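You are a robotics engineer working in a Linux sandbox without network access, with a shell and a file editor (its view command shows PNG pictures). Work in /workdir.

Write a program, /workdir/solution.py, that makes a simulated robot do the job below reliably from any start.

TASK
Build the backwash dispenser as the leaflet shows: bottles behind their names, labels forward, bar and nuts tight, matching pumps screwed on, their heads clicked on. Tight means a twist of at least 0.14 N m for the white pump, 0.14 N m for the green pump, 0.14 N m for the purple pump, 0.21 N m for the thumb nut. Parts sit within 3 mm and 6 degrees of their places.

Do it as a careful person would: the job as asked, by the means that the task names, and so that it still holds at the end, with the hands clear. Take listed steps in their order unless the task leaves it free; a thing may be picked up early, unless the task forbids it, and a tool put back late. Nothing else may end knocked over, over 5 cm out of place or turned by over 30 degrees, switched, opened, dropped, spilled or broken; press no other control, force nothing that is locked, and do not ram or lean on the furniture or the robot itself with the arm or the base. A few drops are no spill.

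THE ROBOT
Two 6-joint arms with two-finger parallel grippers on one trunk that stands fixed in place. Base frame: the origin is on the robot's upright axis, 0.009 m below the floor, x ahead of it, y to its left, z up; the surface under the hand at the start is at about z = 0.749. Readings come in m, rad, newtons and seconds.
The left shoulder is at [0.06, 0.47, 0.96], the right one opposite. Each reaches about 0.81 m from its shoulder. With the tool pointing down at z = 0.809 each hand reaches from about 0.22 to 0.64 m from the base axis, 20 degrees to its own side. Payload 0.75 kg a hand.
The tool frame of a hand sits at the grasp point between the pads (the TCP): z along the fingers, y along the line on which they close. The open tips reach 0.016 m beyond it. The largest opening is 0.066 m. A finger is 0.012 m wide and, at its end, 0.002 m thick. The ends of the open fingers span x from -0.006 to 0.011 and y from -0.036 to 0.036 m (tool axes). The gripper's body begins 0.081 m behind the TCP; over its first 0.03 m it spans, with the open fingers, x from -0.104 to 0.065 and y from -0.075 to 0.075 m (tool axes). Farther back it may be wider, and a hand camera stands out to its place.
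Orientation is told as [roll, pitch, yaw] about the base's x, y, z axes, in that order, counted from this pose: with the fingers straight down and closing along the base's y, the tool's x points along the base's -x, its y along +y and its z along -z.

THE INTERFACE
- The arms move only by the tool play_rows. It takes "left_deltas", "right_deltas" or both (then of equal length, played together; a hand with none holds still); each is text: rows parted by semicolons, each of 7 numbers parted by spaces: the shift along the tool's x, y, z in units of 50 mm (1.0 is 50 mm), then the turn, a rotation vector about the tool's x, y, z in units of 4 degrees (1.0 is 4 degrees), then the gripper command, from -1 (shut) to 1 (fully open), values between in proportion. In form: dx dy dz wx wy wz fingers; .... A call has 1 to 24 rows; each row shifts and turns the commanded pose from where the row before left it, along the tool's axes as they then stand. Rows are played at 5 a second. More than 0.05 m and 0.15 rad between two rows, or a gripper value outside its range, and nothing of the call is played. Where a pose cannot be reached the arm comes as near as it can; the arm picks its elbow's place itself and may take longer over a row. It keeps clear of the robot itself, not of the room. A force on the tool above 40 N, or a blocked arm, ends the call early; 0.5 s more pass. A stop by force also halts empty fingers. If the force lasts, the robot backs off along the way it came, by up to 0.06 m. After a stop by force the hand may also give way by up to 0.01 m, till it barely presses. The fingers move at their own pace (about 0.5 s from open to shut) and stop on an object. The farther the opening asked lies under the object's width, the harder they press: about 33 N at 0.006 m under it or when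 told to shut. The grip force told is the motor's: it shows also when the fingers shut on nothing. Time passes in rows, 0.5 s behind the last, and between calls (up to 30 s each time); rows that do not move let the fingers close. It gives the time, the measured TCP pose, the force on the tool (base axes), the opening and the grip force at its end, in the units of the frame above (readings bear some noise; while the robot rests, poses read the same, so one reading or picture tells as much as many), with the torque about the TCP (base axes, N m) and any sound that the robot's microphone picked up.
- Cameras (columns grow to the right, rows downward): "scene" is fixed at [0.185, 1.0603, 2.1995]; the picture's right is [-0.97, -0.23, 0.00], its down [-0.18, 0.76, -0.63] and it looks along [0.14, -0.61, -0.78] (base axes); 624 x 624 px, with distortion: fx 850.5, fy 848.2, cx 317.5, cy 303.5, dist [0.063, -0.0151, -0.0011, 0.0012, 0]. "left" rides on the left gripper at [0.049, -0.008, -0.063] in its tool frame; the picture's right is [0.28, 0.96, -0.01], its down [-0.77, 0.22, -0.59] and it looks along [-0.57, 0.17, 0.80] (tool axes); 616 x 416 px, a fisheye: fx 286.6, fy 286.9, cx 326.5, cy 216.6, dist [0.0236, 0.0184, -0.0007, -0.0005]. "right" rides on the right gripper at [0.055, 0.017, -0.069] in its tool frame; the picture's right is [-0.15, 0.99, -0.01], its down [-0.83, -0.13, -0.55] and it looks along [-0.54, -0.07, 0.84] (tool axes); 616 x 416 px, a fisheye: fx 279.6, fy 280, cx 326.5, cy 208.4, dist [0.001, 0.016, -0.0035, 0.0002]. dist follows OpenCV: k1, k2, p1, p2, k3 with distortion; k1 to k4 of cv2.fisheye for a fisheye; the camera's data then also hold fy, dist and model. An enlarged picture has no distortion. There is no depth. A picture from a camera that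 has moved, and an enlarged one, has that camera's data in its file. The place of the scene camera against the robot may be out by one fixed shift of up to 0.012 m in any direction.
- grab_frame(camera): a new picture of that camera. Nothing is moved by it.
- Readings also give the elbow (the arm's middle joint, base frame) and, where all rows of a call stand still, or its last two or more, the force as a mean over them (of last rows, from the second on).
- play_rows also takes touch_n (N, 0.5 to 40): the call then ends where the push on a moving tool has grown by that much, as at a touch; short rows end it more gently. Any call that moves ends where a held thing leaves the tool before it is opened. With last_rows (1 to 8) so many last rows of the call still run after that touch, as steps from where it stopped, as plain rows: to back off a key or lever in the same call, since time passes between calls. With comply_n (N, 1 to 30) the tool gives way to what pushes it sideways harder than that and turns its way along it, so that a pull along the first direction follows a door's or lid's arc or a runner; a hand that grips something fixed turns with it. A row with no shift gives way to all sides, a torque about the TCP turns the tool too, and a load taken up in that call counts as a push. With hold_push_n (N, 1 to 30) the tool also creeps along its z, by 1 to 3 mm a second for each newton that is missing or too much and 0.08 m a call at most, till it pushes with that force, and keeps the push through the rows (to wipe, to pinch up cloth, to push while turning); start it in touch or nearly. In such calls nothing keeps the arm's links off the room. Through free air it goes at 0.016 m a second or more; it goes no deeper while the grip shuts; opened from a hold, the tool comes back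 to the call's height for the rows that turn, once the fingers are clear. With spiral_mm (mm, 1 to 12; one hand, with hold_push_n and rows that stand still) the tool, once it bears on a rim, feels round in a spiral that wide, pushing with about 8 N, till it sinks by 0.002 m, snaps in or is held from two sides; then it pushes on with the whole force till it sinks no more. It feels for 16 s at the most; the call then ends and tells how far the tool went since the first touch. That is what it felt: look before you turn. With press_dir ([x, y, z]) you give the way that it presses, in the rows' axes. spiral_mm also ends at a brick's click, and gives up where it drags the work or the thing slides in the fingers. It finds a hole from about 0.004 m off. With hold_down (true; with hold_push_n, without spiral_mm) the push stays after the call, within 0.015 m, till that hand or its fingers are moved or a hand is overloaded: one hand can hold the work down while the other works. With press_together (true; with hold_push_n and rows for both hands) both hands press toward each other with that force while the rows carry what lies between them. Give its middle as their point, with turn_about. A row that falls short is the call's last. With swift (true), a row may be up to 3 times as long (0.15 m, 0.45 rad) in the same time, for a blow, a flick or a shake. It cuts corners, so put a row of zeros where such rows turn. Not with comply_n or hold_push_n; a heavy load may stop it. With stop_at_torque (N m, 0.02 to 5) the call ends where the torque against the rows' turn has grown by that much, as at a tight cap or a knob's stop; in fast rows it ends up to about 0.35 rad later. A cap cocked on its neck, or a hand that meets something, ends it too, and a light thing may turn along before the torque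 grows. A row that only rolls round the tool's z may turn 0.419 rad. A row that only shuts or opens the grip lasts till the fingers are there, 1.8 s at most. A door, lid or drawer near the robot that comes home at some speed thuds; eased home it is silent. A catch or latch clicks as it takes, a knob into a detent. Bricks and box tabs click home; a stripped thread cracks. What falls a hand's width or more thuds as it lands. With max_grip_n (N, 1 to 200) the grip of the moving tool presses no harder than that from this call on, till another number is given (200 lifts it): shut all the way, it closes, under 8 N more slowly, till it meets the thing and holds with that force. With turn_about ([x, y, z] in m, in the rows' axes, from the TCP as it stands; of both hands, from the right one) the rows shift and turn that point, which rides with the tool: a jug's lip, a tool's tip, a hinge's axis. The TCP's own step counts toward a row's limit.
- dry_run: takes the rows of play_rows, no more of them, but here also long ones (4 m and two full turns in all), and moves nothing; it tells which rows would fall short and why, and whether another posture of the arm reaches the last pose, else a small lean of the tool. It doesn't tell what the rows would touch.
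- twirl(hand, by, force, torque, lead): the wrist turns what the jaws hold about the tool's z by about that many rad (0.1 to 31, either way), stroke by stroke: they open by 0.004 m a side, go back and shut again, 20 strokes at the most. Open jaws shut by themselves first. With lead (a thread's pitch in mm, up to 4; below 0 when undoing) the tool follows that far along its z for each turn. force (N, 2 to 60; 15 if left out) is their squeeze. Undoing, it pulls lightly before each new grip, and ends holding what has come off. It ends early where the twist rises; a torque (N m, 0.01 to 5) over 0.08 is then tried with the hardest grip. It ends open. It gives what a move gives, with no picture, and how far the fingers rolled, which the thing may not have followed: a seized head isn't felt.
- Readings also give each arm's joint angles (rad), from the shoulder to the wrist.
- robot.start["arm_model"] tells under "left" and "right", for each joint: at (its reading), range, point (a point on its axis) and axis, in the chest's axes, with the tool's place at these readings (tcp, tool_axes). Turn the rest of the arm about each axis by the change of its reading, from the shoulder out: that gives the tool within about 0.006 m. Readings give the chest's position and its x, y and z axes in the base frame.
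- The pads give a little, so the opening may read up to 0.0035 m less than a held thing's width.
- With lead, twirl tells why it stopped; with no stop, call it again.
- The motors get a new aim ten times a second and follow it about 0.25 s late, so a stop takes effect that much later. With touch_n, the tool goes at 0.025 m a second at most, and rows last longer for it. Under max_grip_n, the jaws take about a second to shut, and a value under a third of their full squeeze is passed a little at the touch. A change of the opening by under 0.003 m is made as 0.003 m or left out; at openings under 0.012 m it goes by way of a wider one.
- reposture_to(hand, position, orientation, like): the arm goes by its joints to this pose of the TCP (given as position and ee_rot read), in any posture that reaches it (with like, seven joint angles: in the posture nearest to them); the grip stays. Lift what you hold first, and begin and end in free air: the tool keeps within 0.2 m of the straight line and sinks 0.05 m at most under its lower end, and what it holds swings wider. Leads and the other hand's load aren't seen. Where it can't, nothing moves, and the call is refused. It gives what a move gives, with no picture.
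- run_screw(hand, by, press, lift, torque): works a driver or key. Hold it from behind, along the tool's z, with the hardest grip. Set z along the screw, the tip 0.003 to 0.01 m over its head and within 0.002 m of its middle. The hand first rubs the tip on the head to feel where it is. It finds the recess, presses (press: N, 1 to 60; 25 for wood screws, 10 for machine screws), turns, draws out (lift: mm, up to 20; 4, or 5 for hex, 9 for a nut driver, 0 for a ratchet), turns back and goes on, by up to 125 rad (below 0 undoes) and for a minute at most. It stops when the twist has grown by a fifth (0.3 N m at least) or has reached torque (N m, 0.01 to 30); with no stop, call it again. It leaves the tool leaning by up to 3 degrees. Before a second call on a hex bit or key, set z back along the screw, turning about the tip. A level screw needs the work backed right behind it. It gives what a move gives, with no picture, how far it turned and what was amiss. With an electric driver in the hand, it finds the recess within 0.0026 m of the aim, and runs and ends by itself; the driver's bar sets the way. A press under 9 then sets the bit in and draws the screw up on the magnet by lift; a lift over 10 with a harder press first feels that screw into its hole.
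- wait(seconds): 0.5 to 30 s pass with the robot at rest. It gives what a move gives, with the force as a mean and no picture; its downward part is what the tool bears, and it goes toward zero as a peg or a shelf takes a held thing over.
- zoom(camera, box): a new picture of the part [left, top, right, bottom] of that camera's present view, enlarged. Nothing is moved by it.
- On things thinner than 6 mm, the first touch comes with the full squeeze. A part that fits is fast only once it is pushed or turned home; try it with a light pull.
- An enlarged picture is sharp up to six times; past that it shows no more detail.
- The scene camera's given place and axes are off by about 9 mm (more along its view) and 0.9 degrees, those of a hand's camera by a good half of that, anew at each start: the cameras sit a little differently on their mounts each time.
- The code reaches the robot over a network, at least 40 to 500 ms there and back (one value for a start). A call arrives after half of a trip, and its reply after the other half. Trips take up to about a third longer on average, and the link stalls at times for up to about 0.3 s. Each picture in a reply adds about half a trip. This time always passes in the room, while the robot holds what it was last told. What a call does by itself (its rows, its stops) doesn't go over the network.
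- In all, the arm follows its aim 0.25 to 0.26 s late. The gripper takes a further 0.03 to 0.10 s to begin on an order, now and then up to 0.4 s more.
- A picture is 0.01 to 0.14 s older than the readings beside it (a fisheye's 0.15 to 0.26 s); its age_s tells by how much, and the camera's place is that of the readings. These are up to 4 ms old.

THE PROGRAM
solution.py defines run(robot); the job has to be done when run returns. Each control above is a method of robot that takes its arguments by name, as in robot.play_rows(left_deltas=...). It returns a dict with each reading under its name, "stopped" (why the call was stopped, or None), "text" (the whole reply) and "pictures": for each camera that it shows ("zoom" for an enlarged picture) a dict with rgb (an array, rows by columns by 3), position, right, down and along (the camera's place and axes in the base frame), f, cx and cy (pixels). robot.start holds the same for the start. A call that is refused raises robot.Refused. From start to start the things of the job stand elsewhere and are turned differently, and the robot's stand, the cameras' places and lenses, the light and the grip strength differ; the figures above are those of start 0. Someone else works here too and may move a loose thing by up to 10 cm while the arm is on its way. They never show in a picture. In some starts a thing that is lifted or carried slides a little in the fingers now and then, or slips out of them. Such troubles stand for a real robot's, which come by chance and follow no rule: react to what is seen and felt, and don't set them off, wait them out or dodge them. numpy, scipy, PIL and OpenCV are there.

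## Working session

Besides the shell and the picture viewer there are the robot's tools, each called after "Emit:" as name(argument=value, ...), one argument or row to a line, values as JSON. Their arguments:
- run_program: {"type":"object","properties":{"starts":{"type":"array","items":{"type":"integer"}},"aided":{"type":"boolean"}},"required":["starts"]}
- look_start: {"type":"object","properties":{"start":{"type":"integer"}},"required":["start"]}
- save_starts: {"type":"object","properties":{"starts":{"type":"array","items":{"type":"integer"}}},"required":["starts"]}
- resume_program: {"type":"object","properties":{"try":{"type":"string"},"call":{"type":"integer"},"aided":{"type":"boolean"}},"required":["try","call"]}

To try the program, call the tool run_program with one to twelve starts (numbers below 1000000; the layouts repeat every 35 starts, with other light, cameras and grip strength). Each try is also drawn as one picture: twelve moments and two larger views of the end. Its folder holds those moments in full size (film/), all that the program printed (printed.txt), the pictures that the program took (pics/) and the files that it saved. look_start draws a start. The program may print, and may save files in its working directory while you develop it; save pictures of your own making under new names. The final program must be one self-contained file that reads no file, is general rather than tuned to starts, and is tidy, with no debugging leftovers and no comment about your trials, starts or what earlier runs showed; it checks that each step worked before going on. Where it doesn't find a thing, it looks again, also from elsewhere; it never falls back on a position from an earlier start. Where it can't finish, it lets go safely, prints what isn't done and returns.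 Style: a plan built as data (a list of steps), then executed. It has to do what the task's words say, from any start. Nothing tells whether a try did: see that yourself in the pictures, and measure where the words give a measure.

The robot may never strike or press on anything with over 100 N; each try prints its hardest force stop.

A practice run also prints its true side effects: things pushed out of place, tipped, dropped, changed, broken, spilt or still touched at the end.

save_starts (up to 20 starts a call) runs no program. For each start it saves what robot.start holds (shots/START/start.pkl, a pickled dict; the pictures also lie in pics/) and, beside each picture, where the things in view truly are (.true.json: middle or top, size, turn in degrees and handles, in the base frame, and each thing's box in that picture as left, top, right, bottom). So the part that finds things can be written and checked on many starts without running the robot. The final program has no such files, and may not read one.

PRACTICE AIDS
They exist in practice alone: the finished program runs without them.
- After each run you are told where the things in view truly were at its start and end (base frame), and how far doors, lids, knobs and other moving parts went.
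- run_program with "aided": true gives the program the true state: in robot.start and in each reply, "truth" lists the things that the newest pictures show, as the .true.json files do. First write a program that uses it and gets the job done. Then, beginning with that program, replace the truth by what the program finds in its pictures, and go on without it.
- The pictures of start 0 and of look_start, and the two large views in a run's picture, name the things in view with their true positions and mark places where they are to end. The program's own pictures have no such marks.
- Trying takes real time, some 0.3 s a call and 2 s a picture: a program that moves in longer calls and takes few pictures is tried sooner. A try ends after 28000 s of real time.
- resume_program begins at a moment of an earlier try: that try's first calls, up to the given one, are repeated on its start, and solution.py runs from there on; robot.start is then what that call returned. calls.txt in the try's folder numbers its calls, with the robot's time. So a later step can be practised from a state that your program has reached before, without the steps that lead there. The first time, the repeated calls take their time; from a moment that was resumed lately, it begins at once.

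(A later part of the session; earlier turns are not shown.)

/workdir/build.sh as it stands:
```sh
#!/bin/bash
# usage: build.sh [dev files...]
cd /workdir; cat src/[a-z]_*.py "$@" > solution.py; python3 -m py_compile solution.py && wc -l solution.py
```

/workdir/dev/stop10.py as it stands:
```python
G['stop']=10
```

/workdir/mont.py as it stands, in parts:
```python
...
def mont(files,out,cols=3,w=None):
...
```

Emit:
run_program(
  starts=[154,155,156,157,158,159,160,161,162,163,164,165],
)

```text
start 154: the program ran to its end; ended at 1895 s after 979 calls; force stops 0; side effects: none; picture: runs/060_start154/film.png
truly, at the start (base frame, m): dispenser base middle [0.459, 0.113, 0.801], turned 178.0 degrees; white shampoo bottle middle [0.431, 0.386, 0.8], turned -101.0 degrees; green conditioner bottle middle [0.451, 0.468, 0.8], turned -46.0 degrees; purple toner bottle middle [0.545, 0.229, 0.8], turned -84.0 degrees; locking bar middle [0.305, 0.401, 0.757], turned 99.0 degrees; white pump middle [0.563, -0.214, 0.816], turned 2.0 degrees; white pump head middle [0.454, -0.037, 0.753], turned -95.0 degrees; green pump middle [0.53, -0.165, 0.816], turned 96.0 degrees; green pump head middle [0.358, -0.184, 0.753], turned -64.0 degrees; purple pump middle [0.496, -0.116, 0.816], turned -173.0 degrees; purple pump head middle [0.411, -0.284, 0.753], turned -19.0 degrees; thumb nut middle [0.321, -0.16, 0.75], turned -59.0 degrees; thumb nut middle [0.411, -0.141, 0.75], turned 115.0 degrees; pump stand middle [0.53, -0.165, 0.791], turned -56.0 degrees; bar rest middle [0.308, 0.402, 0.748], turned -97.0 degrees; leaflet middle [0.791, 0.072, 0.878], turned -76.0 degrees
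truly, at the end (base frame, m): dispenser base middle [0.328, 0.036, 0.801], turned 121.0 degrees; white shampoo bottle middle [0.366, -0.026, 0.811], turned 121.0 degrees; green conditioner bottle middle [0.329, 0.046, 0.819], turned 122.0 degrees; purple toner bottle middle [0.29, 0.098, 0.811], turned 121.0 degrees; locking bar middle [0.31, 0.4, 0.757], turned 99.0 degrees; white pump middle [0.563, -0.214, 0.816], turned 2.0 degrees; white pump head middle [0.375, -0.233, 0.753], turned 53.0 degrees; green pump middle [0.53, -0.165, 0.816], turned 96.0 degrees; green pump head middle [0.358, -0.184, 0.753], turned -64.0 degrees; purple pump middle [0.496, -0.116, 0.816], turned -173.0 degrees; purple pump head middle [0.411, -0.284, 0.753], turned -19.0 degrees; thumb nut middle [0.291, -0.152, 0.75], turned -75.0 degrees; thumb nut middle [0.416, -0.202, 0.75], turned 145.0 degrees
While trying to lay the locking bar on: the bar won't go in.
While trying to lay the locking bar on: the green bottle doesn't sit right.
Stopped: the green bottle is nowhere to be seen. Not done: lay the locking bar on; screw thumb nut 1 tight; screw thumb nut 2 tight; screw the white pump tight; screw the green pump tight; screw the purple pump tight; click the white head on; click the green head on; click the purple head on

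start 155: the program ran to its end; ended at 2299 s after 1508 calls; force stops 0; side effects: none; picture: runs/060_start155/film.png
truly, at the start (base frame, m): dispenser base middle [0.504, 0.116, 0.802], turned -177.0 degrees; white shampoo bottle middle [0.656, 0.399, 0.8], turned -103.0 degrees; green conditioner bottle middle [0.5, 0.3, 0.8], turned -11.0 degrees; purple toner bottle middle [0.544, 0.416, 0.8], turned -69.0 degrees; locking bar middle [0.419, 0.417, 0.753], turned -106.0 degrees; white pump middle [0.678, -0.082, 0.817], turned -4.0 degrees; white pump head middle [0.637, -0.302, 0.749], turned -154.0 degrees; green pump middle [0.662, -0.21, 0.817], turned -123.0 degrees; green pump head middle [0.407, -0.095, 0.749], turned -95.0 degrees; purple pump middle [0.67, -0.146, 0.817], turned 3.0 degrees; purple pump head middle [0.517, -0.034, 0.749], turned 33.0 degrees; thumb nut middle [0.503, -0.29, 0.746], turned -139.0 degrees; thumb nut middle [0.383, -0.225, 0.746], turned -81.0 degrees; bar rest middle [0.421, 0.413, 0.744], turned -106.0 degrees
truly, at the end (base frame, m): dispenser base middle [0.38, -0.015, 0.802], turned -79.0 degrees; white shampoo bottle middle [0.365, 0.061, 0.813], turned -79.0 degrees; green conditioner bottle middle [0.38, -0.015, 0.813], turned -80.0 degrees; purple toner bottle middle [0.396, -0.091, 0.813], turned -79.0 degrees; locking bar middle [0.379, -0.016, 0.849], turned 101.0 degrees; white pump middle [0.365, 0.061, 0.835], turned 7.0 degrees; white pump head middle [0.354, 0.06, 0.899], turned -79.0 degrees; green pump middle [0.38, -0.015, 0.835], turned -51.0 degrees; green pump head middle [0.369, -0.017, 0.899], turned -79.0 degrees; purple pump middle [0.396, -0.091, 0.835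], turned 108.0 degrees; purple pump head middle [0.385, -0.094, 0.899], turned -79.0 degrees; thumb nut middle [0.408, -0.157, 0.86], turned 117.0 degrees; thumb nut middle [0.353, 0.126, 0.86], turned 88.0 degrees
While trying to stand the purple bottle behind its name: the purple bottle slipped out of the fingers.

start 156: the program ran to its end; ended at 1783 s after 1223 calls; force stops 0; side effects: none; picture: runs/060_start156/film.png
truly, at the start (base frame, m): dispenser base middle [0.409, -0.109, 0.804], turned 142.0 degrees; white shampoo bottle middle [0.433, 0.118, 0.803], turned -92.0 degrees; green conditioner bottle middle [0.472, 0.239, 0.803], turned -39.0 degrees; purple toner bottle middle [0.407, 0.33, 0.803], turned -131.0 degrees; locking bar middle [0.29, 0.212, 0.76], turned 102.0 degrees; white pump middle [0.605, -0.351, 0.819], turned 24.0 degrees; white pump head middle [0.417, -0.304, 0.755], turned 13.0 degrees; green pump middle [0.616, -0.23, 0.819], turned 125.0 degrees; green pump head middle [0.471, -0.351, 0.755], turned -30.0 degrees; purple pump middle [0.611, -0.29, 0.819], turned 152.0 degrees; purple pump head middle [0.43, -0.452, 0.755], turned -75.0 degrees; thumb nut middle [0.294, -0.313, 0.752], turned -62.0 degrees; thumb nut middle [0.413, -0.517, 0.752], turned -126.0 degrees; bar rest middle [0.288, 0.215, 0.751], turned -98.0 degrees; pump stand middle [0.611, -0.29, 0.794], turned -95.0 degrees; leaflet middle [0.691, 0.054, 0.881], turned -71.0 degrees
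truly, at the end (base frame, m): dispenser base middle [0.36, -0.068, 0.804], turned 139.0 degrees; white shampoo bottle middle [0.417, -0.115, 0.814], turned 139.0 degrees; green conditioner bottle middle [0.361, -0.067, 0.814], turned 139.0 degrees; purple toner bottle middle [0.304, -0.019, 0.814], turned 139.0 degrees; locking bar middle [0.36, -0.067, 0.849], turned 139.0 degrees; white pump middle [0.417, -0.115, 0.835], turned 25.0 degrees; white pump head middle [0.424, -0.107, 0.895], turned 139.0 degrees; green pump middle [0.361, -0.067, 0.835], turned 126.0 degrees; green pump head middle [0.368, -0.06, 0.895], turned 138.0 degrees; purple pump middle [0.304, -0.019, 0.835], turned 169.0 degrees; purple pump head middle [0.311, -0.011, 0.895], turned 139.0 degrees; thumb nut middle [0.463, -0.155, 0.858], turned -19.0 degrees; thumb nut middle [0.258, 0.02, 0.858], turned -67.0 degrees

start 157: the program ran to its end; ended at 2939 s after 1811 calls; force stops 0; side effects: none; picture: runs/060_start157/film.png
truly, at the start (base frame, m): dispenser base middle [0.587, -0.038, 0.81], turned 80.0 degrees; white shampoo bottle middle [0.577, 0.369, 0.809], turned -76.0 degrees; green conditioner bottle middle [0.65, 0.295, 0.809], turned -112.0 degrees; purple toner bottle middle [0.545, 0.201, 0.809], turned 105.0 degrees; locking bar middle [0.464, 0.236, 0.762], turned -112.0 degrees; white pump middle [0.606, -0.421, 0.826], turned -96.0 degrees; white pump head middle [0.353, -0.162, 0.758], turned -33.0 degrees; green pump middle [0.652, -0.375, 0.826], turned -80.0 degrees; green pump head middle [0.445, -0.405, 0.758], turned -133.0 degrees; purple pump middle [0.698, -0.328, 0.826], turned -167.0 degrees; purple pump head middle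 [0.367, -0.327, 0.758], turned -83.0 degrees; thumb nut middle [0.412, -0.193, 0.754], turned -105.0 degrees; thumb nut middle [0.407, -0.268, 0.754], turned -76.0 degrees; bar rest middle [0.463, 0.232, 0.753], turned -95.0 degrees
truly, at the end (base frame, m): dispenser base middle [0.375, -0.019, 0.81], turned 89.0 degrees; white shampoo bottle middle [0.374, -0.097, 0.822], turned 89.0 degrees; green conditioner bottle middle [0.374, -0.018, 0.822], turned 89.0 degrees; purple toner bottle middle [0.376, 0.06, 0.822], turned 89.0 degrees; locking bar middle [0.375, -0.019, 0.858], turned -91.0 degrees; white pump middle [0.374, -0.097, 0.844], turned 17.0 degrees; white pump head middle [0.385, -0.098, 0.909], turned 89.0 degrees; green pump middle [0.374, -0.018, 0.844], turned 38.0 degrees; green pump head middle [0.386, -0.019, 0.908], turned 89.0 degrees; purple pump middle [0.376, 0.06, 0.844], turned -53.0 degrees; purple pump head middle [0.388, 0.06, 0.909], turned 90.0 degrees; thumb nut middle [0.372, -0.164, 0.869], turned -27.0 degrees; thumb nut middle [0.377, 0.127, 0.869], turned 137.0 degrees
While trying to screw thumb nut 2 tight: the nut is not where it was.
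While trying to screw thumb nut 2 tight: the stud is not where it was.
While trying to screw thumb nut 2 tight: the stud is not where it was.
While trying to screw thumb nut 2 tight: the stud is not where it was.

start 158: the program ran to its end; ended at 2908 s after 1845 calls; force stops 0; side effects: none; picture: runs/060_start158/film.png
truly, at the start (base frame, m): dispenser base middle [0.481, -0.073, 0.793], turned 164.0 degrees; white shampoo bottle middle [0.622, 0.25, 0.792], turned -111.0 degrees; green conditioner bottle middle [0.535, 0.328, 0.792], turned -12.0 degrees; purple toner bottle middle [0.492, 0.142, 0.792], turned -70.0 degrees; locking bar middle [0.347, 0.284, 0.751], turned -68.0 degrees; white pump middle [0.569, -0.323, 0.807], turned 78.0 degrees; white pump head middle [0.438, -0.489, 0.747], turned 24.0 degrees; green pump middle [0.597, -0.435, 0.807], turned -126.0 degrees; green pump head middle [0.436, -0.239, 0.747], turned 120.0 degrees; purple pump middle [0.583, -0.379, 0.807], turned 102.0 degrees; purple pump head middle [0.46, -0.419, 0.747], turned -117.0 degrees; thumb nut middle [0.305, -0.234, 0.744], turned 77.0 degrees; thumb nut middle [0.343, -0.278, 0.744], turned -37.0 degrees; bar rest middle [0.352, 0.281, 0.743], turned -56.0 degrees; pump stand middle [0.583, -0.379, 0.784], turned -76.0 degrees; leaflet middle [0.782, -0.009, 0.867], turned -76.0 degrees
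truly, at the end (base frame, m): dispenser base middle [0.324, -0.012, 0.793], turned 115.0 degrees; white shampoo bottle middle [0.353, -0.074, 0.803], turned 114.0 degrees; green conditioner bottle middle [0.324, -0.012, 0.803], turned 115.0 degrees; purple toner bottle middle [0.295, 0.051, 0.803], turned 24.0 degrees; locking bar middle [0.323, -0.012, 0.835], turned -66.0 degrees; white pump middle [0.353, -0.074, 0.823], turned 131.0 degrees; white pump head middle [0.362, -0.07, 0.879], turned 114.0 degrees; green pump middle [0.324, -0.012, 0.823], turned -47.0 degrees; green pump head middle [0.333, -0.008, 0.879], turned 114.0 degrees; purple pump middle [0.295, 0.051, 0.823], turned 171.0 degrees; purple pump head middle [0.303, 0.055, 0.879], turned 116.0 degrees; thumb nut middle [0.377, -0.128, 0.845], turned -157.0 degrees; thumb nut middle [0.271, 0.104, 0.845], turned -117.0 degrees
While trying to lay the locking bar on: the bar won't go in.
While trying to lay the locking bar on: the purple bottle doesn't sit right.

start 159: the program ran to its end; ended at 2427 s after 1403 calls; force stops 0; side effects: none; picture: runs/060_start159/film.png
truly, at the start (base frame, m): dispenser base middle [0.465, 0.002, 0.806], turned -178.0 degrees; white shampoo bottle middle [0.528, 0.271, 0.805], turned -124.0 degrees; green conditioner bottle middle [0.48, 0.112, 0.805], turned -148.0 degrees; purple toner bottle middle [0.593, 0.332, 0.805], turned -107.0 degrees; locking bar middle [0.361, 0.313, 0.759], turned 114.0 degrees; white pump middle [0.584, -0.293, 0.822], turned 131.0 degrees; white pump head middle [0.519, -0.165, 0.755], turned -32.0 degrees; green pump middle [0.589, -0.356, 0.822], turned 163.0 degrees; green pump head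 middle [0.388, -0.212, 0.755], turned -91.0 degrees; purple pump middle [0.594, -0.42, 0.822], turned 49.0 degrees; purple pump head middle [0.341, -0.362, 0.755], turned -120.0 degrees; thumb nut middle [0.311, -0.111, 0.751], turned -101.0 degrees; thumb nut middle [0.461, -0.315, 0.751], turned -83.0 degrees; bar rest middle [0.362, 0.315, 0.75], turned -61.0 degrees; pump stand middle [0.589, -0.356, 0.795], turned -86.0 degrees
truly, at the end (base frame, m): dispenser base middle [0.306, -0.029, 0.806], turned -84.0 degrees; white shampoo bottle middle [0.299, 0.047, 0.817], turned -84.0 degrees; green conditioner bottle middle [0.307, -0.028, 0.817], turned -84.0 degrees; purple toner bottle middle [0.315, -0.106, 0.817], turned -84.0 degrees; locking bar middle [0.306, -0.03, 0.853], turned 96.0 degrees; white pump middle [0.299, 0.047, 0.839], turned -56.0 degrees; white pump head middle [0.288, 0.046, 0.902], turned -84.0 degrees; green pump middle [0.307, -0.028, 0.839], turned -23.0 degrees; green pump head middle [0.296, -0.03, 0.902], turned -84.0 degrees; purple pump middle [0.315, -0.106, 0.839], turned -125.0 degrees; purple pump head middle [0.303, -0.107, 0.902], turned -84.0 degrees; thumb nut middle [0.322, -0.17, 0.863], turned -45.0 degrees; thumb nut middle [0.291, 0.112, 0.863], turned 150.0 degrees

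start 160: the program ran to its end; ended at 1968 s after 1359 calls; force stops 0; side effects: none; picture: runs/060_start160/film.png
truly, at the start (base frame, m): dispenser base middle [0.438, -0.057, 0.789], turned -4.0 degrees; white shampoo bottle middle [0.578, 0.185, 0.788], turned -70.0 degrees; green conditioner bottle middle [0.703, 0.295, 0.788], turned -124.0 degrees; purple toner bottle middle [0.587, 0.325, 0.788], turned -64.0 degrees; locking bar middle [0.431, 0.297, 0.747], turned -116.0 degrees; white pump middle [0.563, -0.216, 0.804], turned -127.0 degrees; white pump head middle [0.448, -0.271, 0.742], turned 157.0 degrees; green pump middle [0.558, -0.274, 0.804], turned -80.0 degrees; green pump head middle [0.344, -0.353, 0.742], turned 93.0 degrees; purple pump middle [0.553, -0.332, 0.804], turned 174.0 degrees; purple pump head middle [0.379, -0.254, 0.742], turned -68.0 degrees; thumb nut middle [0.342, -0.17, 0.739], turned -103.0 degrees; thumb nut middle [0.499, -0.406, 0.739], turned -115.0 degrees; bar rest middle [0.435, 0.297, 0.738], turned -134.0 degrees; pump stand middle [0.558, -0.274, 0.78], turned -95.0 degrees
truly, at the end (base frame, m): dispenser base middle [0.311, -0.048, 0.789], turned 86.0 degrees; white shampoo bottle middle [0.306, -0.118, 0.799], turned 87.0 degrees; green conditioner bottle middle [0.31, -0.048, 0.799], turned 86.0 degrees; purple toner bottle middle [0.315, 0.021, 0.799], turned 86.0 degrees; locking bar middle [0.31, -0.048, 0.832], turned 86.0 degrees; white pump middle [0.306, -0.118, 0.819], turned 35.0 degrees; white pump head middle [0.316, -0.119, 0.877], turned 86.0 degrees; green pump middle [0.31, -0.048, 0.819], turned 96.0 degrees; green pump head middle [0.32, -0.048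, 0.877], turned 87.0 degrees; purple pump middle [0.315, 0.021, 0.819], turned 1.0 degrees; purple pump head middle [0.325, 0.021, 0.877], turned 86.0 degrees; thumb nut middle [0.319, 0.081, 0.842], turned -140.0 degrees; thumb nut middle [0.303, -0.178, 0.842], turned 82.0 degrees

start 161: the program ran to its end; ended at 1907 s after 1350 calls; force stops 0; side effects: none; picture: runs/060_start161/film.png
truly, at the start (base frame, m): dispenser base middle [0.436, -0.011, 0.797], turned -162.0 degrees; white shampoo bottle middle [0.635, 0.226, 0.796], turned -113.0 degrees; green conditioner bottle middle [0.573, 0.139, 0.796], turned 119.0 degrees; purple toner bottle middle [0.625, 0.325, 0.796], turned -97.0 degrees; locking bar middle [0.383, 0.273, 0.752], turned 87.0 degrees; white pump middle [0.454, -0.34, 0.812], turned -90.0 degrees; white pump head middle [0.33, -0.319, 0.747], turned 105.0 degrees; green pump middle [0.446, -0.402, 0.812], turned 110.0 degrees; green pump head middle [0.271, -0.231, 0.747], turned -26.0 degrees; purple pump middle [0.463, -0.279, 0.812], turned -23.0 degrees; purple pump head middle [0.361, -0.272, 0.747], turned 75.0 degrees; thumb nut middle [0.415, -0.153, 0.744], turned -65.0 degrees; thumb nut middle [0.263, -0.429, 0.744], turned -133.0 degrees; pump stand middle [0.454, -0.34, 0.787], turned -98.0 degrees
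truly, at the end (base frame, m): dispenser base middle [0.301, -0.046, 0.797], turned -92.0 degrees; white shampoo bottle middle [0.303, 0.029, 0.808], turned -91.0 degrees; green conditioner bottle middle [0.301, -0.045, 0.808], turned -92.0 degrees; purple toner bottle middle [0.299, -0.12, 0.808], turned -92.0 degrees; locking bar middle [0.3, -0.047, 0.843], turned 88.0 degrees; white pump middle [0.303, 0.029, 0.829], turned -59.0 degrees; white pump head middle [0.292, 0.029, 0.89], turned -91.0 degrees; green pump middle [0.301, -0.045, 0.829], turned 142.0 degrees; green pump head middle [0.29, -0.045, 0.89], turned -91.0 degrees; purple pump middle [0.299, -0.12, 0.829], turned -8.0 degrees; purple pump head middle [0.288, -0.12, 0.89], turned -92.0 degrees; thumb nut middle [0.297, -0.183, 0.853], turned -106.0 degrees; thumb nut middle [0.305, 0.092, 0.853], turned 120.0 degrees

start 162: the program ran to its end; ended at 1274 s after 789 calls; force stops 0; side effects: none; picture: runs/060_start162/film.png
truly, at the start (base frame, m): dispenser base middle [0.486, -0.151, 0.801], turned -93.0 degrees; white shampoo bottle middle [0.568, 0.198, 0.799], turned -111.0 degrees; green conditioner bottle middle [0.555, 0.112, 0.799], turned -84.0 degrees; purple toner bottle middle [0.503, 0.285, 0.799], turned 179.0 degrees; locking bar middle [0.356, 0.096, 0.751], turned 82.0 degrees; white pump middle [0.505, -0.498, 0.816], turned 163.0 degrees; white pump head middle [0.403, -0.505, 0.748], turned 85.0 degrees; green pump middle [0.549, -0.449, 0.816], turned -167.0 degrees; green pump head middle [0.309, -0.405, 0.748], turned -61.0 degrees; purple pump middle [0.592, -0.4, 0.816], turned -145.0 degrees; purple pump head middle [0.345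, -0.539, 0.748], turned -138.0 degrees; thumb nut middle [0.261, -0.241, 0.744], turned -95.0 degrees; thumb nut middle [0.243, -0.396, 0.744], turned -99.0 degrees; bar rest middle [0.355, 0.095, 0.742], turned -106.0 degrees; pump stand middle [0.549, -0.449, 0.789], turned -132.0 degrees
truly, at the end (base frame, m): dispenser base middle [0.379, -0.071, 0.801], turned -36.0 degrees; white shampoo bottle middle [0.314, -0.025, 0.812], turned -36.0 degrees; green conditioner bottle middle [0.38, -0.071, 0.812], turned -36.0 degrees; purple toner bottle middle [0.445, -0.117, 0.812], turned -36.0 degrees; locking bar middle [0.379, -0.07, 0.849], turned -36.0 degrees; white pump middle [0.505, -0.498, 0.816], turned 163.0 degrees; white pump head middle [0.403, -0.505, 0.748], turned 85.0 degrees; green pump middle [0.549, -0.449, 0.816], turned -167.0 degrees; green pump head middle [0.309, -0.405, 0.748], turned -61.0 degrees; purple pump middle [0.592, -0.4, 0.816], turned -145.0 degrees; purple pump head middle [0.345, -0.539, 0.748], turned -138.0 degrees; thumb nut middle [0.261, -0.241, 0.744], turned -95.0 degrees; thumb nut middle [0.239, -0.404, 0.744], turned -114.0 degrees
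While trying to screw thumb nut 1 tight: the nut slipped out of the fingers.
While trying to screw thumb nut 1 tight: the fingers can't get at the nut.
While trying to screw thumb nut 1 tight: the fingers can't get at the nut.
While trying to screw thumb nut 1 tight: the fingers can't get at the nut.
While trying to screw thumb nut 1 tight: the fingers can't get at the nut.
While trying to screw thumb nut 1 tight: the fingers can't get at the nut.
While trying to screw thumb nut 1 tight: the fingers can't get at the nut.
While trying to screw thumb nut 1 tight: the fingers can't get at the nut.
Stopped: too many tries went wrong. Not done: screw thumb nut 1 tight; screw thumb nut 2 tight; screw the white pump tight; screw the green pump tight; screw the purple pump tight; click the white head on; click the green head on; click the purple head on

start 163: the program ran to its end; ended at 2028 s after 1356 calls; force stops 0; side effects: none; picture: runs/060_start163/film.png
truly, at the start (base frame, m): dispenser base middle [0.438, -0.034, 0.792], turned 9.0 degrees; white shampoo bottle middle [0.493, 0.347, 0.791], turned -94.0 degrees; green conditioner bottle middle [0.427, 0.078, 0.791], turned -178.0 degrees; purple toner bottle middle [0.586, 0.307, 0.791], turned -137.0 degrees; locking bar middle [0.353, 0.289, 0.75], turned -104.0 degrees; white pump middle [0.452, -0.284, 0.806], turned -18.0 degrees; white pump head middle [0.375, -0.164, 0.745], turned -79.0 degrees; green pump middle [0.459, -0.4, 0.806], turned -160.0 degrees; green pump head middle [0.353, -0.253, 0.745], turned -92.0 degrees; purple pump middle [0.456, -0.342, 0.806], turned 96.0 degrees; purple pump head middle [0.27, -0.325, 0.745], turned -79.0 degrees; thumb nut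 middle [0.322, -0.191, 0.742], turned -89.0 degrees; thumb nut middle [0.226, -0.225, 0.742], turned -57.0 degrees; pump stand middle [0.456, -0.342, 0.782], turned -86.0 degrees; bar rest middle [0.357, 0.291, 0.741], turned -93.0 degrees; leaflet middle [0.741, -0.127, 0.861], turned -107.0 degrees
truly, at the end (base frame, m): dispenser base middle [0.355, -0.024, 0.792], turned -50.0 degrees; white shampoo bottle middle [0.311, 0.029, 0.802], turned -50.0 degrees; green conditioner bottle middle [0.355, -0.024, 0.802], turned -50.0 degrees; purple toner bottle middle [0.4, -0.078, 0.802], turned -50.0 degrees; locking bar middle [0.355, -0.024, 0.835], turned -50.0 degrees; white pump middle [0.311, 0.029, 0.822], turned 2.0 degrees; white pump head middle [0.303, 0.023, 0.879], turned -51.0 degrees; green pump middle [0.355, -0.024, 0.822], turned 129.0 degrees; green pump head middle [0.347, -0.03, 0.879], turned -51.0 degrees; purple pump middle [0.4, -0.078, 0.822], turned 89.0 degrees; purple pump head middle [0.393, -0.085, 0.879], turned -50.0 degrees; thumb nut middle [0.272, 0.075, 0.844], turned -30.0 degrees; thumb nut middle [0.438, -0.124, 0.844], turned -67.0 degrees

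start 164: the program ran to its end; ended at 2045 s after 1360 calls; force stops 0; side effects: none; picture: runs/060_start164/film.png
truly, at the start (base frame, m): dispenser base middle [0.545, -0.038, 0.798], turned -108.0 degrees; white shampoo bottle middle [0.4, 0.201, 0.796], turned -99.0 degrees; green conditioner bottle middle [0.41, 0.304, 0.796], turned -90.0 degrees; purple toner bottle middle [0.537, 0.42, 0.796], turned -22.0 degrees; locking bar middle [0.314, 0.313, 0.751], turned -86.0 degrees; white pump middle [0.579, -0.326, 0.813], turned -29.0 degrees; white pump head middle [0.48, -0.296, 0.746], turned -68.0 degrees; green pump middle [0.553, -0.267, 0.813], turned 111.0 degrees; green pump head middle [0.278, -0.309, 0.746], turned -105.0 degrees; purple pump middle [0.605, -0.385, 0.813], turned -112.0 degrees; purple pump head middle [0.468, -0.385, 0.746], turned -55.0 degrees; thumb nut middle [0.323, -0.194, 0.742], turned -91.0 degrees; thumb nut middle [0.416, -0.159, 0.742], turned -75.0 degrees; bar rest middle [0.314, 0.313, 0.741], turned -91.0 degrees
truly, at the end (base frame, m): dispenser base middle [0.347, -0.036, 0.798], turned -55.0 degrees; white shampoo bottle middle [0.303, 0.027, 0.809], turned -55.0 degrees; green conditioner bottle middle [0.347, -0.035, 0.809], turned -56.0 degrees; purple toner bottle middle [0.392, -0.1, 0.809], turned -56.0 degrees; locking bar middle [0.347, -0.038, 0.845], turned 125.0 degrees; white pump middle [0.303, 0.027, 0.831], turned -42.0 degrees; white pump head middle [0.294, 0.021, 0.894], turned -55.0 degrees; green pump middle [0.347, -0.035, 0.831], turned 82.0 degrees; green pump head middle [0.338, -0.042, 0.894], turned -56.0 degrees; purple pump middle [0.392, -0.1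, 0.831], turned -138.0 degrees; purple pump head middle [0.383, -0.106, 0.894], turned -56.0 degrees; thumb nut middle [0.266, 0.082, 0.855], turned -53.0 degrees; thumb nut middle [0.429, -0.154, 0.855], turned 172.0 degrees

start 165: the program ran to its end; ended at 2570 s after 1651 calls; force stops 0; side effects: none; picture: runs/060_start165/film.png
truly, at the start (base frame, m): dispenser base middle [0.503, -0.137, 0.795], turned -31.0 degrees; white shampoo bottle middle [0.604, 0.064, 0.794], turned -137.0 degrees; green conditioner bottle middle [0.675, 0.186, 0.794], turned 114.0 degrees; purple toner bottle middle [0.646, 0.323, 0.794], turned -100.0 degrees; locking bar middle [0.483, 0.145, 0.745], turned 77.0 degrees; white pump middle [0.579, -0.376, 0.812], turned 121.0 degrees; white pump head middle [0.418, -0.29, 0.742], turned -106.0 degrees; green pump middle [0.588, -0.443, 0.812], turned -103.0 degrees; green pump head middle [0.397, -0.422, 0.742], turned -110.0 degrees; purple pump middle [0.57, -0.31, 0.812], turned 54.0 degrees; purple pump head middle [0.386, -0.49, 0.742], turned 111.0 degrees; thumb nut middle [0.473, -0.267, 0.738], turned -74.0 degrees; thumb nut middle [0.33, -0.242, 0.738], turned -83.0 degrees; bar rest middle [0.478, 0.143, 0.736], turned -113.0 degrees
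truly, at the end (base frame, m): dispenser base middle [0.361, -0.103, 0.795], turned -96.0 degrees; white shampoo bottle middle [0.369, -0.022, 0.807], turned -96.0 degrees; green conditioner bottle middle [0.362, -0.102, 0.807], turned -96.0 degrees; purple toner bottle middle [0.352, -0.183, 0.807], turned -96.0 degrees; locking bar middle [0.36, -0.102, 0.845], turned -96.0 degrees; white pump middle [0.369, -0.022, 0.83], turned -136.0 degrees; white pump head middle [0.357, -0.021, 0.896], turned -96.0 degrees; green pump middle [0.362, -0.102, 0.83], turned 14.0 degrees; green pump head middle [0.35, -0.101, 0.896], turned -95.0 degrees; purple pump middle [0.352, -0.183, 0.83], turned 153.0 degrees; purple pump head middle [0.34, -0.182, 0.896], turned -94.0 degrees; thumb nut middle [0.376, 0.046, 0.855], turned 9.0 degrees; thumb nut middle [0.345, -0.251, 0.855], turned -163.0 degrees
While trying to bring the base within reach: the white head is not where it was.
```

```bash
cd /workdir && ./build.sh dev/log.py dev/stop10.py; ls runs/060_start154 runs/060_start154/pics | head -12; sed -n '1,3p;700,703p' runs/060_start154/calls.txt | cut -c1-250
```

```text
2945 solution.py
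runs/060_start154:
calls.txt
film
film.png
pics
printed.txt
solution.py

runs/060_start154/pics:
000_left.json
000_left.png
000_right.json
1 5.5 s play_rows
2 7.9 s play_rows
3 10.6 s play_rows
700 1254.9 s play_rows
701 1255.9 s play_rows
702 1257.0 s play_rows
703 1258.1 s play_rows
```

Emit:
run_program(
  starts=[154,157,158,162],
  aided=true,
)

```text
start 154: the program ran to its end; ended at 1280 s after 782 calls; force stops 0; side effects: none; picture: runs/061_start154/film.png
truly, at the start (base frame, m): dispenser base middle [0.459, 0.113, 0.801], turned 178.0 degrees; white shampoo bottle middle [0.431, 0.386, 0.8], turned -101.0 degrees; green conditioner bottle middle [0.451, 0.468, 0.8], turned -46.0 degrees; purple toner bottle middle [0.545, 0.229, 0.8], turned -84.0 degrees; locking bar middle [0.305, 0.401, 0.757], turned 99.0 degrees; white pump middle [0.563, -0.214, 0.816], turned 2.0 degrees; white pump head middle [0.454, -0.037, 0.753], turned -95.0 degrees; green pump middle [0.53, -0.165, 0.816], turned 96.0 degrees; green pump head middle [0.358, -0.184, 0.753], turned -64.0 degrees; purple pump middle [0.496, -0.116, 0.816], turned -173.0 degrees; purple pump head middle [0.411, -0.284, 0.753], turned -19.0 degrees; thumb nut middle [0.321, -0.16, 0.75], turned -59.0 degrees; thumb nut middle [0.411, -0.141, 0.75], turned 115.0 degrees; pump stand middle [0.53, -0.165, 0.791], turned -56.0 degrees; bar rest middle [0.308, 0.402, 0.748], turned -97.0 degrees; leaflet middle [0.791, 0.072, 0.878], turned -76.0 degrees
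truly, at the end (base frame, m): dispenser base middle [0.356, 0.023, 0.801], turned -123.0 degrees; white shampoo bottle middle [0.395, 0.084, 0.811], turned -123.0 degrees; green conditioner bottle middle [0.355, 0.023, 0.811], turned -123.0 degrees; purple toner bottle middle [0.317, -0.039, 0.811], turned -123.0 degrees; locking bar middle [0.356, 0.024, 0.845], turned 58.0 degrees; white pump middle [0.563, -0.214, 0.816], turned 2.0 degrees; white pump head middle [0.297, 0.208, 0.753], turned 150.0 degrees; green pump middle [0.53, -0.165, 0.816], turned 96.0 degrees; green pump head middle [0.358, -0.184, 0.753], turned -64.0 degrees; purple pump middle [0.496, -0.116, 0.816], turned -173.0 degrees; purple pump head middle [0.411, -0.284, 0.753], turned -19.0 degrees; thumb nut middle [0.284, -0.089, 0.855], turned -94.0 degrees; thumb nut middle [0.428, 0.135, 0.855], turned 82.0 degrees

start 157: the program ran to its end; ended at 1667 s after 1006 calls; force stops 0; side effects: none; picture: runs/061_start157/film.png
truly, at the start (base frame, m): dispenser base middle [0.587, -0.038, 0.81], turned 80.0 degrees; white shampoo bottle middle [0.577, 0.369, 0.809], turned -76.0 degrees; green conditioner bottle middle [0.65, 0.295, 0.809], turned -112.0 degrees; purple toner bottle middle [0.545, 0.201, 0.809], turned 105.0 degrees; locking bar middle [0.464, 0.236, 0.762], turned -112.0 degrees; white pump middle [0.606, -0.421, 0.826], turned -96.0 degrees; white pump head middle [0.353, -0.162, 0.758], turned -33.0 degrees; green pump middle [0.652, -0.375, 0.826], turned -80.0 degrees; green pump head middle [0.445, -0.405, 0.758], turned -133.0 degrees; purple pump middle [0.698, -0.328, 0.826], turned -167.0 degrees; purple pump head middle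 [0.367, -0.327, 0.758], turned -83.0 degrees; thumb nut middle [0.412, -0.193, 0.754], turned -105.0 degrees; thumb nut middle [0.407, -0.268, 0.754], turned -76.0 degrees; bar rest middle [0.463, 0.232, 0.753], turned -95.0 degrees
truly, at the end (base frame, m): dispenser base middle [0.377, -0.023, 0.81], turned 95.0 degrees; white shampoo bottle middle [0.383, -0.101, 0.822], turned 95.0 degrees; green conditioner bottle middle [0.377, -0.023, 0.822], turned 95.0 degrees; purple toner bottle middle [0.371, 0.055, 0.822], turned 94.0 degrees; locking bar middle [0.376, -0.023, 0.858], turned 95.0 degrees; white pump middle [0.606, -0.421, 0.826], turned -96.0 degrees; white pump head middle [0.478, -0.279, 0.758], turned 23.0 degrees; green pump middle [0.652, -0.375, 0.826], turned -80.0 degrees; green pump head middle [0.445, -0.405, 0.758], turned -133.0 degrees; purple pump middle [0.698, -0.328, 0.826], turned -167.0 degrees; purple pump head middle [0.367, -0.327, 0.758], turned -83.0 degrees; thumb nut middle [0.388, -0.168, 0.869], turned 9.0 degrees; thumb nut middle [0.365, 0.122, 0.869], turned -91.0 degrees

start 158: the program ran to its end; ended at 1212 s after 786 calls; force stops 0; side effects: none; picture: runs/061_start158/film.png
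truly, at the start (base frame, m): dispenser base middle [0.481, -0.073, 0.793], turned 164.0 degrees; white shampoo bottle middle [0.622, 0.25, 0.792], turned -111.0 degrees; green conditioner bottle middle [0.535, 0.328, 0.792], turned -12.0 degrees; purple toner bottle middle [0.492, 0.142, 0.792], turned -70.0 degrees; locking bar middle [0.347, 0.284, 0.751], turned -68.0 degrees; white pump middle [0.569, -0.323, 0.807], turned 78.0 degrees; white pump head middle [0.438, -0.489, 0.747], turned 24.0 degrees; green pump middle [0.597, -0.435, 0.807], turned -126.0 degrees; green pump head middle [0.436, -0.239, 0.747], turned 120.0 degrees; purple pump middle [0.583, -0.379, 0.807], turned 102.0 degrees; purple pump head middle [0.46, -0.419, 0.747], turned -117.0 degrees; thumb nut middle [0.305, -0.234, 0.744], turned 77.0 degrees; thumb nut middle [0.343, -0.278, 0.744], turned -37.0 degrees; bar rest middle [0.352, 0.281, 0.743], turned -56.0 degrees; pump stand middle [0.583, -0.379, 0.784], turned -76.0 degrees; leaflet middle [0.782, -0.009, 0.867], turned -76.0 degrees
truly, at the end (base frame, m): dispenser base middle [0.354, -0.016, 0.793], turned 120.0 degrees; white shampoo bottle middle [0.388, -0.076, 0.803], turned 121.0 degrees; green conditioner bottle middle [0.354, -0.016, 0.803], turned 121.0 degrees; purple toner bottle middle [0.319, 0.043, 0.803], turned 120.0 degrees; locking bar middle [0.354, -0.015, 0.835], turned 120.0 degrees; white pump middle [0.569, -0.323, 0.807], turned 78.0 degrees; white pump head middle [0.438, -0.489, 0.747], turned 24.0 degrees; green pump middle [0.597, -0.435, 0.807], turned -126.0 degrees; green pump head middle [0.436, -0.239, 0.747], turned 120.0 degrees; purple pump middle [0.583, -0.379, 0.807],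 turned 102.0 degrees; purple pump head middle [0.46, -0.419, 0.747], turned -117.0 degrees; thumb nut middle [0.29, 0.095, 0.845], turned -11.0 degrees; thumb nut middle [0.418, -0.126, 0.845], turned 87.0 degrees

start 162: the program ran to its end; ended at 1506 s after 954 calls; force stops 0; side effects: none; picture: runs/061_start162/film.png
truly, at the start (base frame, m): dispenser base middle [0.486, -0.151, 0.801], turned -93.0 degrees; white shampoo bottle middle [0.568, 0.198, 0.799], turned -111.0 degrees; green conditioner bottle middle [0.555, 0.112, 0.799], turned -84.0 degrees; purple toner bottle middle [0.503, 0.285, 0.799], turned 179.0 degrees; locking bar middle [0.356, 0.096, 0.751], turned 82.0 degrees; white pump middle [0.505, -0.498, 0.816], turned 163.0 degrees; white pump head middle [0.403, -0.505, 0.748], turned 85.0 degrees; green pump middle [0.549, -0.449, 0.816], turned -167.0 degrees; green pump head middle [0.309, -0.405, 0.748], turned -61.0 degrees; purple pump middle [0.592, -0.4, 0.816], turned -145.0 degrees; purple pump head middle [0.345, -0.539, 0.748], turned -138.0 degrees; thumb nut middle [0.261, -0.241, 0.744], turned -95.0 degrees; thumb nut middle [0.243, -0.396, 0.744], turned -99.0 degrees; bar rest middle [0.355, 0.095, 0.742], turned -106.0 degrees; pump stand middle [0.549, -0.449, 0.789], turned -132.0 degrees
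truly, at the end (base frame, m): dispenser base middle [0.303, -0.099, 0.801], turned -75.0 degrees; white shampoo bottle middle [0.282, -0.023, 0.812], turned -75.0 degrees; green conditioner bottle middle [0.303, -0.099, 0.812], turned -75.0 degrees; purple toner bottle middle [0.323, -0.175, 0.812], turned -75.0 degrees; locking bar middle [0.303, -0.1, 0.849], turned 105.0 degrees; white pump middle [0.505, -0.498, 0.816], turned 163.0 degrees; white pump head middle [0.403, -0.505, 0.748], turned 85.0 degrees; green pump middle [0.549, -0.449, 0.816], turned -167.0 degrees; green pump head middle [0.309, -0.405, 0.748], turned -61.0 degrees; purple pump middle [0.592, -0.4, 0.816], turned -145.0 degrees; purple pump head middle [0.345, -0.539, 0.748], turned -138.0 degrees; thumb nut middle [0.265, 0.042, 0.859], turned -120.0 degrees; thumb nut middle [0.34, -0.24, 0.859], turned -97.0 degrees
```

```bash
cd /workdir && for s in 154 157 158 162; do ls runs/060_start$s/pics | wc -l; grep -c zoom runs/060_start$s/calls.txt; ls runs/060_start$s/pics | tail -2; done; cat runs/060_start154/pics/$(ls runs/060_start154/pics | tail -2 | head -1) | head -c 900; echo; grep -v play_rows runs/060_start154/calls.txt | awk '{printf "%s%s ",$1,($4=="zoom"?"":$4)}'
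```

```text
416
205
999_zoom.json
999_zoom.png
600
297
999_zoom.json
999_zoom.png
622
308
983_zoom.json
983_zoom.png
402
198
846_zoom.json
846_zoom.png
{"position": [0.3938, -0.6111, 1.4723], "right": [0.9914, -0.1307, 0.0], "down": [-0.094, -0.7129, -0.695], "along": [0.0908, 0.689, -0.719], "f": 3010.9, "cx": 870.2, "cy": 328.1, "age_s": 0.035}
4 6 8 10 12 14 16 18 23 25 27 29 31 33 35 37 40 41 43 45 47 49 53 55 57 59 62 63 64 65 66 67 69 73 80 96 98 111 117 133 137 148 154 176 177 182 216 217 220 256 257 264 292 293 300 326 327 334 350 352 365 367 372 379 394 396 397 406 407 428 429 433 438 453 456 457 466 467 492 493 497 503 517 519 520 527 528 558 559 563 567 582 585 586 594 595 616 617 632wait 636 637 659 660 679 680 697 698 713 714 726 727 758 759 763 774 777 779 781 783 788 790 792 794 797 798 799 800 801 802 806 807 813 814 817 819 821 823 825 829 831 833 835 838 839 840 841 842 843 846 850 855 856 860 862 864 866 870 872 874 876 879 880 881 882 883 884 887 890 895 896 900 902 904 906 910 912 914 916 919 920 921 922 923 924 927 932 937 938 942 944 946 948 952 954 956 958 961 962 963 964 965 966 969 971 976 977 
```

```bash
cd /workdir && cat mont.py | head -20; ls runs/060_start154/pics/*.png | sed 's/.*\///; s/_zoom.png//' | sort -n | tr '\n' ' ' | cut -c1-1200
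```

```text
import sys,cv2,numpy as np
def mont(files,out,cols=3,w=None):
    ims=[cv2.imread(f) if isinstance(f,str) else f for f in files]
    if w: ims=[cv2.resize(i,(w,int(i.shape[0]*w/i.shape[1])),interpolation=cv2.INTER_AREA) for i in ims]
    H=max(i.shape[0] for i in ims);W=max(i.shape[1] for i in ims)
    rows=(len(ims)+cols-1)//cols
    M=np.zeros((rows*H,cols*W,3),np.uint8)
    for k,i in enumerate(ims):
        y,x=(k//cols)*H,(k%cols)*W
        M[y:y+i.shape[0],x:x+i.shape[1]]=i
        if isinstance(files[k],str):
            cv2.putText(M,'/'.join(files[k].split('/')[-3:]).replace('/pics','')[-34:],(x+4,y+14),0,0.45,(0,255,255),1)
    cv2.imwrite(out,M)
if __name__=='__main__':
    out,cols,w=sys.argv[1],int(sys.argv[2]),int(sys.argv[3])
    mont(sys.argv[4:],out,cols,w or None)
000_left.png 000_right.png 000_scene.png 006 008 011 013 016 018 021 023 030 032 035 037 040 042 045 047 051 052 056 058 061 063 069 071 074 076 080 081 082 083 084 085 088 093 102 119 122 136 143 160 165 177 184 207 208 214 250 251 254 292 293 301 330 331 339 366 367 375 391 394 407 409 415 422 438 440 441 450 451 473 474 478 483 499 502 503 512 513 539 540 544 550 565 567 568 575 576 607 608 612 616 632 635 636 644 645 667 668 688 689 712 713 733 734 752 753 768 769 781 782 814 815 820 831 834 836 838 840 845 847 849 851 854 855 856 857 858 859 864 865 871 872 875 877 879 881 883 887 889 891 893 896 897 898 899 900 901 905 909 914 915 919 921 923 925 929 931 933 936 939 940 941 942 943 944 947 950 955 956 960 962 964 966 971 973 975 977 980 981 982 983 984 985 988 993 998 999 1004 1006 1008 1010 1014 1016 1018 1020 1023 1024 1025 1026 1027 1028 1031 1033 1038 1039 
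```

```bash
cd /workdir && cat > pm.py <<'E'
# pm.py run_start cols width call call ...   (a-b for ranges): pictures by call number
import sys,glob,cv2,re
from mont import mont
def pics(r):
    calls=[int(l.split()[0]) for l in open('runs/%s/calls.txt'%r) if 'zoom' in l]
    files=sorted(glob.glob('runs/%s/pics/*_zoom.png'%r),key=lambda f:int(f.split('/')[-1].split('_')[0]))
    return dict(zip(calls[-len(files):],files))
if __name__=='__main__':
    P=pics(sys.argv[1]); w=int(sys.argv[3]); ims=[]
    for a in sys.argv[4:]:
        lo,hi=(list(map(int,a.split('-')))*2)[:2] if '-' in a else (int(a),int(a))
        for c in P:
            if lo<=c<=hi:
                im=cv2.imread(P[c]); im=cv2.resize((255*(im/255.)**.75).astype('uint8'),(w,w),interpolation=cv2.INTER_AREA); cv2.putText(im,str(c),(4,16),0,.6,(0,255,255),2); ims.append(im)
    mont(ims,'/tmp/a.png',int(sys.argv[2]))
E
python3 pm.py 060_start154 6 300 558-763
```

```text
(no output)
```

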